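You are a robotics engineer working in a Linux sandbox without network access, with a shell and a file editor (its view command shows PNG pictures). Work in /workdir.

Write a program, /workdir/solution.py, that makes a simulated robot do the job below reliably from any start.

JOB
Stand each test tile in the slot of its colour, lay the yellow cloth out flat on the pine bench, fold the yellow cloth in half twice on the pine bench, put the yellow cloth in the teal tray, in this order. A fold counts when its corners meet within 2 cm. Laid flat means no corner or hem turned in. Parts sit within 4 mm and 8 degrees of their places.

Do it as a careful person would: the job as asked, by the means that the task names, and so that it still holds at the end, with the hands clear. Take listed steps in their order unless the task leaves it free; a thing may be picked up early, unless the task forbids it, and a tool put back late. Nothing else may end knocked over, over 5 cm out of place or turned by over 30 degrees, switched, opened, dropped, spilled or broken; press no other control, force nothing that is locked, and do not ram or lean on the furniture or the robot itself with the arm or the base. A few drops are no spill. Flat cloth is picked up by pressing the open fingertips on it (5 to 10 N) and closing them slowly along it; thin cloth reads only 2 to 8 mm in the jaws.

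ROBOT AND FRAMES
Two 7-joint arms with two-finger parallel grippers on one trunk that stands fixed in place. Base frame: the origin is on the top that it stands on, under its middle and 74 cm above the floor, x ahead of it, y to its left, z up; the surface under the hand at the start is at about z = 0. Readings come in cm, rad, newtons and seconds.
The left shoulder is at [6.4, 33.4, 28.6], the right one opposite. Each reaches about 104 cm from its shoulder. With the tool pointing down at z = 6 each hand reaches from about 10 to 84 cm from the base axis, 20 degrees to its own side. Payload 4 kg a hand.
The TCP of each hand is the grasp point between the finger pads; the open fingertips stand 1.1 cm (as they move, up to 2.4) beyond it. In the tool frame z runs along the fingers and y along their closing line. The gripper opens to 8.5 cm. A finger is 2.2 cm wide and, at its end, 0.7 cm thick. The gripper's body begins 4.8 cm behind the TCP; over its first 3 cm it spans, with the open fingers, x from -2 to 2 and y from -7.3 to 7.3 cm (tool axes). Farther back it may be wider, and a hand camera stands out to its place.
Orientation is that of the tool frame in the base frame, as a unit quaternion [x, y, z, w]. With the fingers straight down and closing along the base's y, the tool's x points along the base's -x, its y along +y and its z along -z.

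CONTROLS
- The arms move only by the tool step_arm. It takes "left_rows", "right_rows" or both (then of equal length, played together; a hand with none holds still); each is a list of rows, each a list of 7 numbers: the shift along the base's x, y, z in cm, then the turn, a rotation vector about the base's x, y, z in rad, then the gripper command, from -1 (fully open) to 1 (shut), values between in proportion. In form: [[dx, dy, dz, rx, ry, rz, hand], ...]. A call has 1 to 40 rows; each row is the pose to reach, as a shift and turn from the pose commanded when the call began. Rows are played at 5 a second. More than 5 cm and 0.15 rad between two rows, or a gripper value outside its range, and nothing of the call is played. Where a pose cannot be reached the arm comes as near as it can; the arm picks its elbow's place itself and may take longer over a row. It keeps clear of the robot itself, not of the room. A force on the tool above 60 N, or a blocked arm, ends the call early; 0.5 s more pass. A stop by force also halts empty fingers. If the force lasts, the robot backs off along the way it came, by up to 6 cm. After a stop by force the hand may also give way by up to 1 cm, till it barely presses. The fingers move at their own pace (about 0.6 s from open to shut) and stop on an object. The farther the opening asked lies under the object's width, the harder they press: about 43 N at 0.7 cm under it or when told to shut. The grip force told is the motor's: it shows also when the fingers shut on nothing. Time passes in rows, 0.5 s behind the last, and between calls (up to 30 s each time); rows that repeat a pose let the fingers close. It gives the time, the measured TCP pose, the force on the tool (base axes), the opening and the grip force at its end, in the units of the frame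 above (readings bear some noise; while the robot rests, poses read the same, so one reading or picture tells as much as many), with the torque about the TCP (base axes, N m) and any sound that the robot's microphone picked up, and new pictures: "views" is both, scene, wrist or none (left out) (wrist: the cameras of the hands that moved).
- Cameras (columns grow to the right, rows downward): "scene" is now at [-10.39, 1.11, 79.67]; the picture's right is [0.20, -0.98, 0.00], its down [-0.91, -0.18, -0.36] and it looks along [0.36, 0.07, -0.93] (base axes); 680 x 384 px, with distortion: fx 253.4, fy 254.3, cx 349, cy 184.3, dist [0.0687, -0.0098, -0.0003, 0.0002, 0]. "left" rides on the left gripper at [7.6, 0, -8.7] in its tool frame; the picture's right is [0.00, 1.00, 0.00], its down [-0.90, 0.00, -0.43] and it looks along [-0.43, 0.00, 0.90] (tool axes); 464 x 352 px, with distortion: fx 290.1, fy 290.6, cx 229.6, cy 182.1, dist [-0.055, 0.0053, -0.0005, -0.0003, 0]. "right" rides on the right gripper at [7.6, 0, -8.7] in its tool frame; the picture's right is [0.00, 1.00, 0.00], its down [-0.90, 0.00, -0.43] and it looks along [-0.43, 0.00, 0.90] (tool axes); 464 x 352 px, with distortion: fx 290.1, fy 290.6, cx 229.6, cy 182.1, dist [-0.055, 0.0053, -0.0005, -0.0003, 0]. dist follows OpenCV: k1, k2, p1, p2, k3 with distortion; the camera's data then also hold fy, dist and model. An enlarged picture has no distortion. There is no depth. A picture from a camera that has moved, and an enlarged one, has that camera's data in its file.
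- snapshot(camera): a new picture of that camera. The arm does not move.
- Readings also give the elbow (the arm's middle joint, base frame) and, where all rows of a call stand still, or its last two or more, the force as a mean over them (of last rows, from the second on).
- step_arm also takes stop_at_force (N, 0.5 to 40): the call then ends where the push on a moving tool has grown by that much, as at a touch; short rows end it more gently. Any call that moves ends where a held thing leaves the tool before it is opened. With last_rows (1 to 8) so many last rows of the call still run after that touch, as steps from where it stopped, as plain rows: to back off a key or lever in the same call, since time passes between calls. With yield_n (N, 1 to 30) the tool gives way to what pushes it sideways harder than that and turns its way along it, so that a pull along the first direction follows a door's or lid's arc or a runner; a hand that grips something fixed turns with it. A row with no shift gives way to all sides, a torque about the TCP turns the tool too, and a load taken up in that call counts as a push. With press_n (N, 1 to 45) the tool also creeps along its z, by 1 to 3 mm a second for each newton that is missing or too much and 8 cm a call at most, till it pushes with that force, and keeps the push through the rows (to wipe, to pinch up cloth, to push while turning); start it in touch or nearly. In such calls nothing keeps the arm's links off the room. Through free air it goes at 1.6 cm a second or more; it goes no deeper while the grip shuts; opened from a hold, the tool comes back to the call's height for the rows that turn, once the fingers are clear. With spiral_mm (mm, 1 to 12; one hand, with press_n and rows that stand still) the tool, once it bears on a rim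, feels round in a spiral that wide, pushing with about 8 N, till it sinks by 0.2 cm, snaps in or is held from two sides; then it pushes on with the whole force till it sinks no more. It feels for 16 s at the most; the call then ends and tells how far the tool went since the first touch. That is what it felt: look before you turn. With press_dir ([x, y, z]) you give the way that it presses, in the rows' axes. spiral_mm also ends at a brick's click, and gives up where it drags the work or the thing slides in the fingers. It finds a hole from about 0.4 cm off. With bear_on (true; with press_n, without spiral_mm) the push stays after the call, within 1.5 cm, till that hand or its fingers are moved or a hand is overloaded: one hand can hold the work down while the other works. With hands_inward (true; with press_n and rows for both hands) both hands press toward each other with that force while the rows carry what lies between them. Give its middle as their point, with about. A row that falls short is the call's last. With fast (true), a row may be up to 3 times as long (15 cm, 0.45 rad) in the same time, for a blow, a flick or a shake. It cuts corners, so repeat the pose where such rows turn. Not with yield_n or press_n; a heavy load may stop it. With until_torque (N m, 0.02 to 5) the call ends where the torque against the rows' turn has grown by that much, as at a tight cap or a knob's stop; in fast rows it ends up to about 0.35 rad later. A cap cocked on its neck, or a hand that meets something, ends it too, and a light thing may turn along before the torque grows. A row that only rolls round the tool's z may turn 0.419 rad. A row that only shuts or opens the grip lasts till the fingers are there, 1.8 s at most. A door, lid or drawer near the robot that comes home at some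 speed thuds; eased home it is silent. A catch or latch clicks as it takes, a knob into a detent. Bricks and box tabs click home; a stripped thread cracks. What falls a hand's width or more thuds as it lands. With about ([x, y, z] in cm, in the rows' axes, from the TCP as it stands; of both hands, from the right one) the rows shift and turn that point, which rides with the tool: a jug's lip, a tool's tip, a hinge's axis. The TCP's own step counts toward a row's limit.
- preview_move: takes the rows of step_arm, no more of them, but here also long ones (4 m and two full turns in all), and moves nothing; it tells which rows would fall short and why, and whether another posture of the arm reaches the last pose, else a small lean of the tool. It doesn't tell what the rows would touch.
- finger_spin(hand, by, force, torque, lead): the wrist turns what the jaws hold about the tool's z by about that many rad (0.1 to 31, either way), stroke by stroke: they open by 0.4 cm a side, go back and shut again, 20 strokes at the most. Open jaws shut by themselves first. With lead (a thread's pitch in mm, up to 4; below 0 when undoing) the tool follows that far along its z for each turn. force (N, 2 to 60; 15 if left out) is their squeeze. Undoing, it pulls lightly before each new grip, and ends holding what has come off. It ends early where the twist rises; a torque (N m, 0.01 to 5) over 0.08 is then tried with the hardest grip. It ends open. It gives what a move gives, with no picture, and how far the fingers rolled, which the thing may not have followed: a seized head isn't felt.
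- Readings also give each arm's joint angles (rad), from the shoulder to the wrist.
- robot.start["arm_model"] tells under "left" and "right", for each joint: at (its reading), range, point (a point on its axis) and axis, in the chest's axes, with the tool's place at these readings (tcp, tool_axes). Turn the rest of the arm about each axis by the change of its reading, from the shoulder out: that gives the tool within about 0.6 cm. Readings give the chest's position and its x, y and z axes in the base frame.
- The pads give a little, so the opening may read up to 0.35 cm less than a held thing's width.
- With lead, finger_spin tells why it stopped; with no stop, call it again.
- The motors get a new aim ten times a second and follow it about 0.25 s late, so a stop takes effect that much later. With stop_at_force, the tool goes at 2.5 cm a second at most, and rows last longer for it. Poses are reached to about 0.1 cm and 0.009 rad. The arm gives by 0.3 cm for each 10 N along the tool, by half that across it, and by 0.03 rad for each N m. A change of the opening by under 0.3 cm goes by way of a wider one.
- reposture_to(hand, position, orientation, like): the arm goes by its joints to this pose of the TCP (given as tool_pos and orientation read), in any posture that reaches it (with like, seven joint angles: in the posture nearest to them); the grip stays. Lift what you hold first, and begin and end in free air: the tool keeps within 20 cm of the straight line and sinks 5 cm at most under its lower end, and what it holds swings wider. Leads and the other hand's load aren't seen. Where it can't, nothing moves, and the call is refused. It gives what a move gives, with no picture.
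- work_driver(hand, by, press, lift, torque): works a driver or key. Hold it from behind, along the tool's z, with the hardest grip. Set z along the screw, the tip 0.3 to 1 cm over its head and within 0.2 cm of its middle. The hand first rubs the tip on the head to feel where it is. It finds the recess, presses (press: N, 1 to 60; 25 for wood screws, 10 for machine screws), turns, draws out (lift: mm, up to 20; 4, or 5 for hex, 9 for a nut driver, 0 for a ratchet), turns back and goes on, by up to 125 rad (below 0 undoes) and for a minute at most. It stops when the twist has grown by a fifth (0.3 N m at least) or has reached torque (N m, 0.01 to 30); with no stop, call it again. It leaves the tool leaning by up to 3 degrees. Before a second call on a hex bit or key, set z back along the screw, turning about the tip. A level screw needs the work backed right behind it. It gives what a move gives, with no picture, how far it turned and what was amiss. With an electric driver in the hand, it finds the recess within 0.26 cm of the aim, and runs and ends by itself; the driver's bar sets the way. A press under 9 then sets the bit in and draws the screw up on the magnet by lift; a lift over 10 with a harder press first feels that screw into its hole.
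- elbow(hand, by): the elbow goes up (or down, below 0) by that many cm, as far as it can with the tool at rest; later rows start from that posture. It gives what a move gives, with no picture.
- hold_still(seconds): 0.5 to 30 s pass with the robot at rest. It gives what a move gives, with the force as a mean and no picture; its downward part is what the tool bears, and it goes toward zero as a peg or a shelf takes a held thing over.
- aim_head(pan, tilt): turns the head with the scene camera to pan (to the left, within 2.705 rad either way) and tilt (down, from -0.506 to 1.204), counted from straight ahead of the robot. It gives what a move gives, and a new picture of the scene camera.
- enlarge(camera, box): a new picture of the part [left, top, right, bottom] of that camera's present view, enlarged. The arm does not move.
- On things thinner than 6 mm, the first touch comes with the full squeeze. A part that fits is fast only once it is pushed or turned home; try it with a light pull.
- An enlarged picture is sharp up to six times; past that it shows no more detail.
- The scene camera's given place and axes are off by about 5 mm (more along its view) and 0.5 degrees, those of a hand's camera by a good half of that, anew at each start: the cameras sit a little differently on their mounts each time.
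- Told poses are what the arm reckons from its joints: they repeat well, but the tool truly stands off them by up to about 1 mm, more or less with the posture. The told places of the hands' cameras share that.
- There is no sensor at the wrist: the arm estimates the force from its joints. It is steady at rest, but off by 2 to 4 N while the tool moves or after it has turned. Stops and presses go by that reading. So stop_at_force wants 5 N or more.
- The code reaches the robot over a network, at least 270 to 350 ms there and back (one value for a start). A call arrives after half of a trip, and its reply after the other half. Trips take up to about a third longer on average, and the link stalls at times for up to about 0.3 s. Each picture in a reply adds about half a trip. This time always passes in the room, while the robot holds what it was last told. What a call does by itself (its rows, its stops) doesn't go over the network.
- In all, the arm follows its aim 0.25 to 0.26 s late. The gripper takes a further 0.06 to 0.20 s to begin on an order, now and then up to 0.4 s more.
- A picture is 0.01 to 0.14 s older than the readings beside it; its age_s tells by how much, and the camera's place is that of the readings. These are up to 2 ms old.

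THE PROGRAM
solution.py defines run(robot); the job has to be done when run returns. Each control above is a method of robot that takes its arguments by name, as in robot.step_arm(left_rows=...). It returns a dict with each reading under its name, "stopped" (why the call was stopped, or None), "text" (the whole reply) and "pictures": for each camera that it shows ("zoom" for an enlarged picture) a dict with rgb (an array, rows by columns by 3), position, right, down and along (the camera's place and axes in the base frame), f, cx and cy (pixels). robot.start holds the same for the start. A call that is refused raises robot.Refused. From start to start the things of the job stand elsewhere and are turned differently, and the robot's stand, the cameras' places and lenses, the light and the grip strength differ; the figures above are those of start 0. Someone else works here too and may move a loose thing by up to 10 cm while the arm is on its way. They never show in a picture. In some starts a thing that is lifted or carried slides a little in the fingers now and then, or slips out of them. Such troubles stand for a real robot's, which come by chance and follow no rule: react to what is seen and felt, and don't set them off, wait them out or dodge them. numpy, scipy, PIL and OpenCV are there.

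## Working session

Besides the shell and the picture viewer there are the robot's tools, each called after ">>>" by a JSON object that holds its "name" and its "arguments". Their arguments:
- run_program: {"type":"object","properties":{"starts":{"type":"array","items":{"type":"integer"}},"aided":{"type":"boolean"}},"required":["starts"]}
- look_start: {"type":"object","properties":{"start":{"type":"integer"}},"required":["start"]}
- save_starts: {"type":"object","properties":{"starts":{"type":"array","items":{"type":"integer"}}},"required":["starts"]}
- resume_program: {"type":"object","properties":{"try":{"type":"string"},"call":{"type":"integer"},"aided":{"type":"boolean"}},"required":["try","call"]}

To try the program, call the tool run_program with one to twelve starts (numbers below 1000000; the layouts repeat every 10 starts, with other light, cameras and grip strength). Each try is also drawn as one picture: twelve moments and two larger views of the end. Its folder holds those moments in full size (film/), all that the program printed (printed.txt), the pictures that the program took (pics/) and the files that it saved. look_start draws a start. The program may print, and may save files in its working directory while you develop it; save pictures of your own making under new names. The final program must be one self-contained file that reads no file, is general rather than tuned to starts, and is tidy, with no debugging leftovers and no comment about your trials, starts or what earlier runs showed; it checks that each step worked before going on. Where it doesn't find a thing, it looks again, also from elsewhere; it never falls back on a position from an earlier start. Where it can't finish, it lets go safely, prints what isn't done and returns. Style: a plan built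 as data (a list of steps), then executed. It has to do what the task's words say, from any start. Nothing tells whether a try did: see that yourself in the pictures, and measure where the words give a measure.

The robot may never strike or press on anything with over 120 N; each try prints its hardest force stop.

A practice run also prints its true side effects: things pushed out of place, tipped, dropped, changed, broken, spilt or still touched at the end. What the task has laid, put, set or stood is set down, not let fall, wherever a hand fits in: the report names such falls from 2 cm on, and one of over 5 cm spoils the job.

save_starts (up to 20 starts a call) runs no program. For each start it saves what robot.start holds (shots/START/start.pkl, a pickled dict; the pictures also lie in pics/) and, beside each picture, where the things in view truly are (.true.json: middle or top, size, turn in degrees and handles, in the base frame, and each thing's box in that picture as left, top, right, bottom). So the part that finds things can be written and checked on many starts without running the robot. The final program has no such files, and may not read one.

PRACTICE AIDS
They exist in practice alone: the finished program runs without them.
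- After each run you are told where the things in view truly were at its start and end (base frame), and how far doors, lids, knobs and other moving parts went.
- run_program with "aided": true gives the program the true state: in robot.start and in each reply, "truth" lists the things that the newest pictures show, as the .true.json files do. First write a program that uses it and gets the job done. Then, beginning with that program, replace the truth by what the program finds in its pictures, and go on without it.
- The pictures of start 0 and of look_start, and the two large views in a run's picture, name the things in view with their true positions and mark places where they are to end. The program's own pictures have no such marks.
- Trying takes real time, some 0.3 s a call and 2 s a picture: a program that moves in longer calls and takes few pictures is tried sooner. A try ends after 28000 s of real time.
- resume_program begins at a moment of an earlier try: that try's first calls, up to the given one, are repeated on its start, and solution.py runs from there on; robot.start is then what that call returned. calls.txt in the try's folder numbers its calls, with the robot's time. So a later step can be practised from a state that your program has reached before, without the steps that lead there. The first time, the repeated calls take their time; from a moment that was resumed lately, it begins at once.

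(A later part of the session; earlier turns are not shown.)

```bash
cd /workdir; ls; wc -l src/*.py
```

```text
__pycache__
dev
pics
runs
shots
solution.py
src
start0
tmp
  314 src/10_motion.py
  165 src/20_vision.py
  123 src/30_shape.py
  164 src/40_parts.py
  112 src/50_job.py
  116 src/55_tiles.py
  336 src/60_cloth.py
  128 src/65_fold.py
   39 src/70_plan.py
 1497 total
```

```bash
cd /workdir; cat src/60_cloth.py
```

```text
# ---------------------------------------------------------------- spreading the cloth

PINCH_GAP, RELEASE_Z, HEAP_X, MOST_LAYS = 4.0, 2.5, 25.0, 22
LAY_X = {1: (18.0, 50.5), -1: (55.0, 23.0)}
# After a lay, the share of the cloth that has to lie open for each further tug or untucking.
TOUCH_WHEN_OPEN = (0.74, 0.74, 0.83, 0.83, 0.84, 0.86, 0.86, 0.88, 0.92, 0.92, 0.94)


def holds(rig, hands):
    return all(rig.gap(hand) > 0.1 for hand in hands)


def pinch(job, grips, force, steps, shifts=None, least=0):
    """Press the open fingertips on the cloth, close them along it and raise the ridge a little.

    Tells whether the hands hold cloth, and the right one at least so much."""
    rig, shifts = job.rig, shifts or {hand: np.zeros(2) for hand in grips}
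    low = {hand: altered(p, z=p[2] + 0.6 - tip_shortfall(p[6]) + length(p[4:6])) for hand, p in grips.items()}
    if not rig.move(low, step=2.5):
        return False
    shares = np.r_[np.zeros(5), np.linspace(0, 1, steps + 1)]
    rig.press({hand: [altered(p, xy=p[:2] + shifts[hand] * share, gap=p[6] * (1 - share)) for share in shares]
               for hand, p in low.items()}, force)
    rig.move({hand: [altered(rig.aim[hand], z=rig.aim[hand][2] + rise, gap=0) for rise in (0.05, 0.1, 0.15, 0.8, 2.2)]
              for hand in grips}, despite_loss=True)
    return holds(rig, grips) and rig.gap('right') > least


def unpinch(job, grips):
    """Undo a pinch: press the fingertips on the cloth again and open them along it."""
    rig = job.rig
    if rig.move({hand: altered(rig.aim[hand], z=0.6 + length(rig.aim[hand][4:6])) for hand in grips}, step=1.5, despite_loss=True):
        rig.press({hand: [altered(rig.aim[hand], gap=(p[6] + 1) * share) for share in np.r_[np.zeros(4), np.linspace(0, 1, 8)]]
                   for hand, p in grips.items()}, 8)
    job.let_go(grips)


def scoop(rig, grips, outward):
    """Close the outer fingers on a folded edge and rise with it, so that it stands up in the jaws."""
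    def stage(p, closed, rise):
        return altered(p, xy=p[:2] - outward * p[6] * closed / 2, z=p[2] + rise, gap=p[6] * (1 - closed))

    if not rig.move(grips, step=2.5):
        return False
    path = ((0.11, 0), (0.22, 0), (0.33, 0.05), (0.44, 0.25), (0.55, 0.6), (0.66, 0.9), (0.77, 0.9), (0.77, 0.9),
            (0.77, 0.5), (0.77, 0.2), (0.88, 0.2), (1, 0.2), (1, 0.2))
    rig.move({hand: [stage(p, *step) for step in path] for hand, p in grips.items()}, despite_loss=True)
    return holds(rig, grips)


def take(job, patch, grips, slack, **pinching):
    """Hover over the grips and, if the cloth still lies there, pinch it; tell whether the hands hold it."""
    if not job.hover(grips, patch, slack):
        return False
    if pinch(job, grips, **pinching):
        return True
    unpinch(job, grips)
    return False


def ways_through(stations):
    return {hand: [eased(hand, station[hand]) for station in stations] for hand in stations[0]}


def carry(rig, stations, step=4.0, **options):
    """Move the holding hands through stations, each a pose for every one of them."""
    return rig.move(ways_through(stations), step=step, despite_loss=True, **options)


def swing(start, end, heights):
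    """Stations that turn and shift a pair of hands together from start to end."""
    (a, b), (c, d) = ([poses[hand][:2] for hand in HANDS] for poses in (start, end))
    stations = []
    for share, z in zip(np.linspace(0, 1, len(heights)), heights):
        half = toward(heading(a - b) + share * wrap(heading(c - d) - heading(a - b))) / 2
        half *= length(a - b) + share * (length(c - d) - length(a - b))
        middle = (a + b + share * (c + d - a - b)) / 2
        stations.append({hand: altered(start[hand] + share * (end[hand] - start[hand]), middle + side * half, z)
                         for side, hand in zip((1, -1), HANDS)})
    return stations


def set_down(rig, hands, way, outward):
    """Lower the held ridges to the bench and open the fingers outward, so that no corner turns under."""
    rig.move({hand: altered(rig.aim[hand], xy=rig.aim[hand][:2] + way, z=0.4 + length(rig.aim[hand][4:6]))
              for hand in hands}, step=1.0, despite_loss=True)
    ways = {}
    for hand in hands:
        now, closing = rig.aim[hand], across(toward(rig.aim[hand][3]))
        shift = 2.7 * closing * np.sign(closing @ outward[hand])
        ways[hand] = [altered(now, xy=now[:2] + shift * share, z=now[2] + up, gap=5.5 * share)
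                      for share, up in ((0.25, 0), (0.5, 0), (0.75, 0), (1, 0), (1, 0), (1, 0), (1, 4))]
    rig.move(ways)


def grip_options(hand, xy, closing, gap, lean=(0, 0)):
    """Poses that close along a direction, as (cost, pose); they lean across that direction only."""
    options, side = [], across(closing)
    for half_turns in range(-3, 4):
        p = pose(xy, 0, heading(side) + half_turns * PI, side * (side @ lean), gap)
        if abs(p[3] - easy_yaw(hand, xy)) < PI:
            p = eased(hand, p, side, 0.4)
            options.append((strain(hand, p) + 2 * length(p[4:6]), p))
    return options


def footing(cloth, spot, closing):
    """The place nearest to the spot at which both fingertips stand on the cloth, or None."""
    places = spot + np.mgrid[-6:6:0.2, -6:6:0.2].reshape(2, -1).T
    tips = [closing * side * PINCH_GAP / 2 + across(closing) * end * 0.8 for side in (1, -1) for end in (1, -1)]
    places = places[np.all([cloth.depth(places + tip) > 0.85 for tip in tips], 0)]
    return places[np.linalg.norm(places - spot, axis=1).argmin()] if len(places) else None


def grips_near(job, cloth, hand, spot, closings, lean=(0, 0)):
    """Grips of a hand near a spot of the cloth, as (cost, pose)."""
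    return [(cost + 0.5 * length(place - spot) + job.hindrance(p) + 0.15 * abs(p[3] - job.rig.aim[hand][3]), p)
            for closing in closings if (place := footing(cloth, spot, closing)) is not None
            for cost, p in grip_options(hand, place, closing, PINCH_GAP, lean)]


def splay(span):
    """How far two hands lean apart to hold this near together."""
    return np.interp(span, [9, 14], [0.22, 0])


class Hold:
    """A grip of both hands on the cloth, and the way along x in which they lay it out."""

    def __init__(self, job, cloth, grips, taut):
        left, right = (grips[hand][:2] for hand in HANDS)
        self.grips, self.taut, self.line, self.span = grips, taut, unit(left - right), length(left - right)
        self.turn, self.y = wrap(PI / 2 - heading(self.line)), job.place[1]
        self.way = 1 if (cloth.middle - right) @ across(self.line) > -1.5 else -1
        self.hang = SIDE if taut and self.span > 21 else SIDE + 4.5

    def shifts(self):
        """How the hands move while they close, so that they do not pull against each other."""
        return {hand: -side * self.line * abs(across(toward(self.grips[hand][3])) @ self.line) * PINCH_GAP / 2
                for side, hand in zip((1, -1), HANDS)}

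    def laying(self, span):
        """The stations from the cloth hanging to its lying on the bench."""
        return [{hand: pose([np.interp(share, [0, 1], LAY_X[self.way]), self.y] + OUTWARD[hand] * min(span, widest) / 2,
                            z, grip[3] + self.turn, [self.way * lean, 0] + OUTWARD[hand] * splay(span))
                 for hand, grip in self.grips.items()}
                for share, z, lean, widest in ((0, self.hang, 0.45, LANE), (0.45, self.hang / 2 + 1, 0.35, LANE),
                                               (0.9, RELEASE_Z + 0.5, 0.05, LANE - 12), (1, RELEASE_Z, 0, LANE - 14))]

    def lifting(self, held, span):
        return swing(held, self.laying(span)[0], (9, 18, self.hang - 4, self.hang))

    def feasible(self, rig):
        held = {hand: altered(self.grips[hand], xy=self.grips[hand][:2] + shift) for hand, shift in self.shifts().items()}
        span = length(held['left'][:2] - held['right'][:2])
        ways = ways_through([held, *self.lifting(held, span), *self.laying(span)[1:]])
        if min(map(clearance, ways['left'], ways['right'])) < 0.6:
            return False
        return rig.reaches({hand: [altered(rig.aim[hand], z=max(rig.aim[hand][2], TRAVEL_Z)), altered(way[0], z=TRAVEL_Z),
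                                   altered(way[0], z=1), *way[1:]] for hand, way in ways.items()})


def holds_at(job, cloth, marks, taut):
    """The holds at two landmarks that suit the arms, easiest first."""
    found = []
    for left, right in (marks, marks[::-1]):
        line, span = unit(left.at - right.at), length(left.at - right.at) - 4
        turn = wrap(PI / 2 - heading(line))
        if abs(turn) > 2:
            continue
        choices = []
        for side, hand, mark in zip((1, -1), HANDS, (left, right)):
            closings = [mark.forward, mark.backward] + ([line, across(line)] if mark.trueness < 0.6 else [])
            choices.append([])
            for cost, p in grips_near(job, cloth, hand, mark.at, closings, side * line * splay(span)):
                end = pose(job.place + OUTWARD[hand] * (span if taut else SIDE + 4) / 2, RELEASE_Z, p[3] + turn)
                cost += strain(hand, eased(hand, end)) + job.hindrance(end) + 3 * abs(toward(p[3]) @ line) * mark.trueness
                choices[-1].append((cost, p))
        for (left_cost, left_grip), (right_cost, right_grip) in itertools.product(*choices):
            hold = Hold(job, cloth, {'left': left_grip, 'right': right_grip}, taut)
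            cost = left_cost + right_cost + 0.5 * abs(turn)
            if cost < 14:
                found.append((cost + crowding(left_grip, right_grip) + crowding(*hold.laying(hold.span)[-1].values()), hold))
    return [hold for cost, hold in sorted(found, key=lambda hold: hold[0]) if cost < 14]


def plan_hold(job, cloth, doubtful):
    """The most promising hold that the arms can reach, or None."""
    for merit, straight, *marks in pairs_of(cloth, doubtful)[:8]:
        for hold in holds_at(job, cloth, marks, straight > 0.6)[:2] if merit > 0.8 else []:
            if hold.feasible(job.rig):
                return hold
    return None


def lay_by_hold(rig, hold):
    """Lift the cloth, draw it taut between the hands and lay it down by dragging it along x."""
    held = {hand: rig.aim[hand] for hand in HANDS}
    span = length(held['left'][:2] - held['right'][:2])
    if carry(rig, hold.lifting(held, span)) and not hold.taut and holds(rig, HANDS):
        span = max(span, SIDE + 5)
        if not carry(rig, hold.laying(span)[:1], step=0.3, stop_at_force=6):
            span = abs(rig.aim['left'][1] - rig.aim['right'][1]) - 0.8
    carry(rig, hold.laying(span), step=2.6)
    way = np.array([hold.way, 0])
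    set_down(rig, HANDS, way, {hand: way + OUTWARD[hand] for hand in HANDS})


def plan_point(job, cloth, spot, closings):
    """The easiest grip of the right hand near a spot, or else in the middle of the cloth."""
    options = (grips_near(job, cloth, 'right', spot, closings)
               or grips_near(job, cloth, 'right', cloth.deepest(), [toward(angle) for angle in np.arange(4) * PI / 4]))
    if not options:
        raise Trouble('there is no place on the cloth for the fingertips')
    return {'right': min(options, key=lambda option: option[0] + 0.5 * abs(option[1][3] - PI))[1]}


def lay_by_point(job, y):
    """Let the cloth hang from the right hand and drag it out along y, so that a corner trails."""
    rig, held = job.rig, job.rig.aim['right']
    stations = [{'right': pose((HEAP_X, y + on), z, held[3], (0.4 * lean, -lean))}
                for on, z, lean in ((10, 32, 0.3), (23, 38, 0.45), (3, 19, 0.3), (-13, RELEASE_Z + 0.5, 0), (-16, RELEASE_Z, 0))]
    rig.move({'left': job.aside('left', y + 15)})
    carry(rig, [{'right': altered(held, z=18)}] + stations[:2])
    carry(rig, stations[2:], step=2.8)
    set_down(rig, ['right'], OUTWARD['right'], OUTWARD)
    job.last_seen['cloth'] = np.array([HEAP_X, y])


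def clear_tray(job):
    """Where the cloth reaches to the tray, lift that part over the rim and lay the cloth aside."""
    for _ in range(5):
        cloth = job.find('cloth')
        tray = Patch(cloth.picture, 'teal', cloth.middle, TRAY_RIM_Z / 2)
        if tray.area < 30 or (apart := cdist(cloth.outline, tray.outline).min(1)).min() > 2:
            return
        tip = cloth.outline[apart.argmin()]
        away = unit(cloth.middle - tip)
        grips = plan_point(job, cloth, tip + 4.2 * away, [across(away)])
        if take(job, cloth, grips, 2.0, force=9, steps=7):
            carry(job.rig, [{'right': altered(grips['right'], xy=tip + away * on, z=z, gap=0)}
                            for on, z in ((2, 3.5), (-1, 6), (-1.5, 12), (4, 14))], step=1.8)
            lay_by_point(job, cloth.middle[1] + 2)
    raise Trouble('the cloth does not come clear of the tray')


def tug(job, cloth, way):
    """Press on the two corners that face this way along x and draw the cloth smooth by them."""
    rig, (middle, axis, sizes) = job.rig, cloth.rectangle()
    inner = cloth.origin + np.argwhere(cloth.depths > 1.5)[:, ::-1] * cloth.CELL
    spots = {hand: inner[(inner @ (way * axis + side * across(axis))).argmax()] for side, hand in zip((1, -1), HANDS)}
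    reach = np.clip(way * (WORK_X - 3 - middle[0]) + 3, 3, 8)
    front = middle + way * axis * (sizes[0] / 2 - 1.5 + reach)
    front[1] += np.clip(job.place[1] - front[1], -0.4 * reach, 0.4 * reach)
    line = across(toward(heading(axis) - np.clip(heading(axis), -0.02 * reach, 0.02 * reach)))
    tips, ends = {}, {}
    for side, hand in zip((1, -1), HANDS):
        end = front + side * line * (SIDE / 2 - 1.1)
        end[1] = np.clip(end[1], job.place[1] - LANE / 2 + 3, job.place[1] + LANE / 2 - 3)
        tips[hand] = eased(hand, pose(spots[hand], 0, PI))
        ends[hand] = eased(hand, altered(tips[hand], xy=end))
    if job.hover(tips, cloth, 1.0) and rig.move({hand: altered(p, z=0.6 + length(p[4:6])) for hand, p in tips.items()}, step=2.5):
        shares = np.r_[np.zeros(5), np.linspace(0, 1, int(reach / 0.7) + 3), 1]
        rig.press({hand: [altered(p + share * (ends[hand] - p), z=rig.aim[hand][2]) for share in shares]
                   for hand, p in tips.items()}, 7, press_dir=[0, 0, -1])
    rig.move({hand: altered(rig.aim[hand], z=HOVER_Z) for hand in HANDS})


def untuck(job, cloth, edge, outward):
    """Stand up an edge that is turned under, swing its flap out and stroke it flat; tell whether there was one."""
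    rig = job.rig
    _, hand, grip = min(((cost + strain(hand, altered(p, lean=p[4:6] - 0.6 * outward)) + job.hindrance(p)
                          - 0.1 * (edge - cloth.middle) @ OUTWARD[hand], hand, p)
                         for hand in HANDS for cost, p in grip_options(hand, edge - 0.8 * outward, outward, 3.0)),
                        key=lambda option: option[0])
    floor = length(grip[4:6])

    def station(out, z, lean=0.0, gap=0.0):
        return altered(grip, edge + out * outward, floor + z, lean=grip[4:6] + lean * outward, gap=gap)

    caught = job.hover({hand: grip}, cloth, 1.0) and scoop(rig, {hand: altered(grip, z=floor + 0.1)}, outward)
    if caught:
        rig.move({hand: [station(-2.3, 2.2), station(-2.3, 2.2, -0.6), station(-3, 1, -0.6), station(-4, 0.6, -0.6),
                         station(-4.3, 0.4)]}, step=0.9, despite_loss=True)
        rig.press({hand: [station(gap / 2 - 4.3, 0.4, gap=gap) for gap in np.r_[np.zeros(4), np.linspace(0, 5.5, 8), 5.5]]}, 8)
    job.let_go([hand])
    return caught


def smooth(job, cloth, way, slack):
    """Tug and untuck a cloth that lies nearly open; give it as it then lies."""
    bare = []
    for turn, least in enumerate(TOUCH_WHEN_OPEN):
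        if lies_flat(cloth, slack) or cloth.area < least * SIDE ** 2:
            break
        tuck = tuck_of(cloth, bare) if turn > 1 and turn % 3 != 1 and len(bare) < 2 else None
        if tuck is None:
            tug(job, cloth, way)
            way = -way
        elif untuck(job, cloth, *tuck):
            way = 1 if tuck[0][0] > cloth.middle[0] else -1
        else:
            bare.append(tuck[0])
        cloth = job.find('cloth')
    return cloth


def spread_cloth(job):
    """Lay the cloth out by the best hold that shows and smooth it, until it lies flat."""
    doubtful, areas, way = [], [], 1
    for attempt in range(MOST_LAYS):
        cloth = job.find('cloth')
        if way:
            cloth, way = smooth(job, cloth, way, 0.03 * attempt), 0
        if lies_flat(cloth, 0.03 * attempt):
            return
        areas.append(cloth.area / SIDE ** 2)
        stuck = len(areas) > 4 and max(areas[-4:]) < min(0.6, areas[-5] + 0.03)
        hold = None if stuck else plan_hold(job, cloth, doubtful)
        slack = 1.5 if areas[-1] > 0.6 else 3.0
        if hold:
            grips = hold.grips
        else:
            corner = max(corners_of(cloth), key=lambda mark: mark.trueness - sum(length(mark.at - spot) < 6 for spot in doubtful))
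            grips, areas = plan_point(job, cloth, corner.at, [corner.forward, corner.backward]), []
        if not take(job, cloth, grips, slack, force=8, steps=6, shifts=hold and hold.shifts()):
            doubtful += [grip[:2] for grip in grips.values()]
            continue
        if hold:
            lay_by_hold(job.rig, hold)
            job.last_seen['cloth'], way = job.place + [4 * hold.way - 3, 0], hold.way
        else:
            lay_by_point(job, job.place[1])
        doubtful = [job.rig.aim[hand][:2] for hand in grips]
    raise Trouble('the cloth does not come to lie flat')
```

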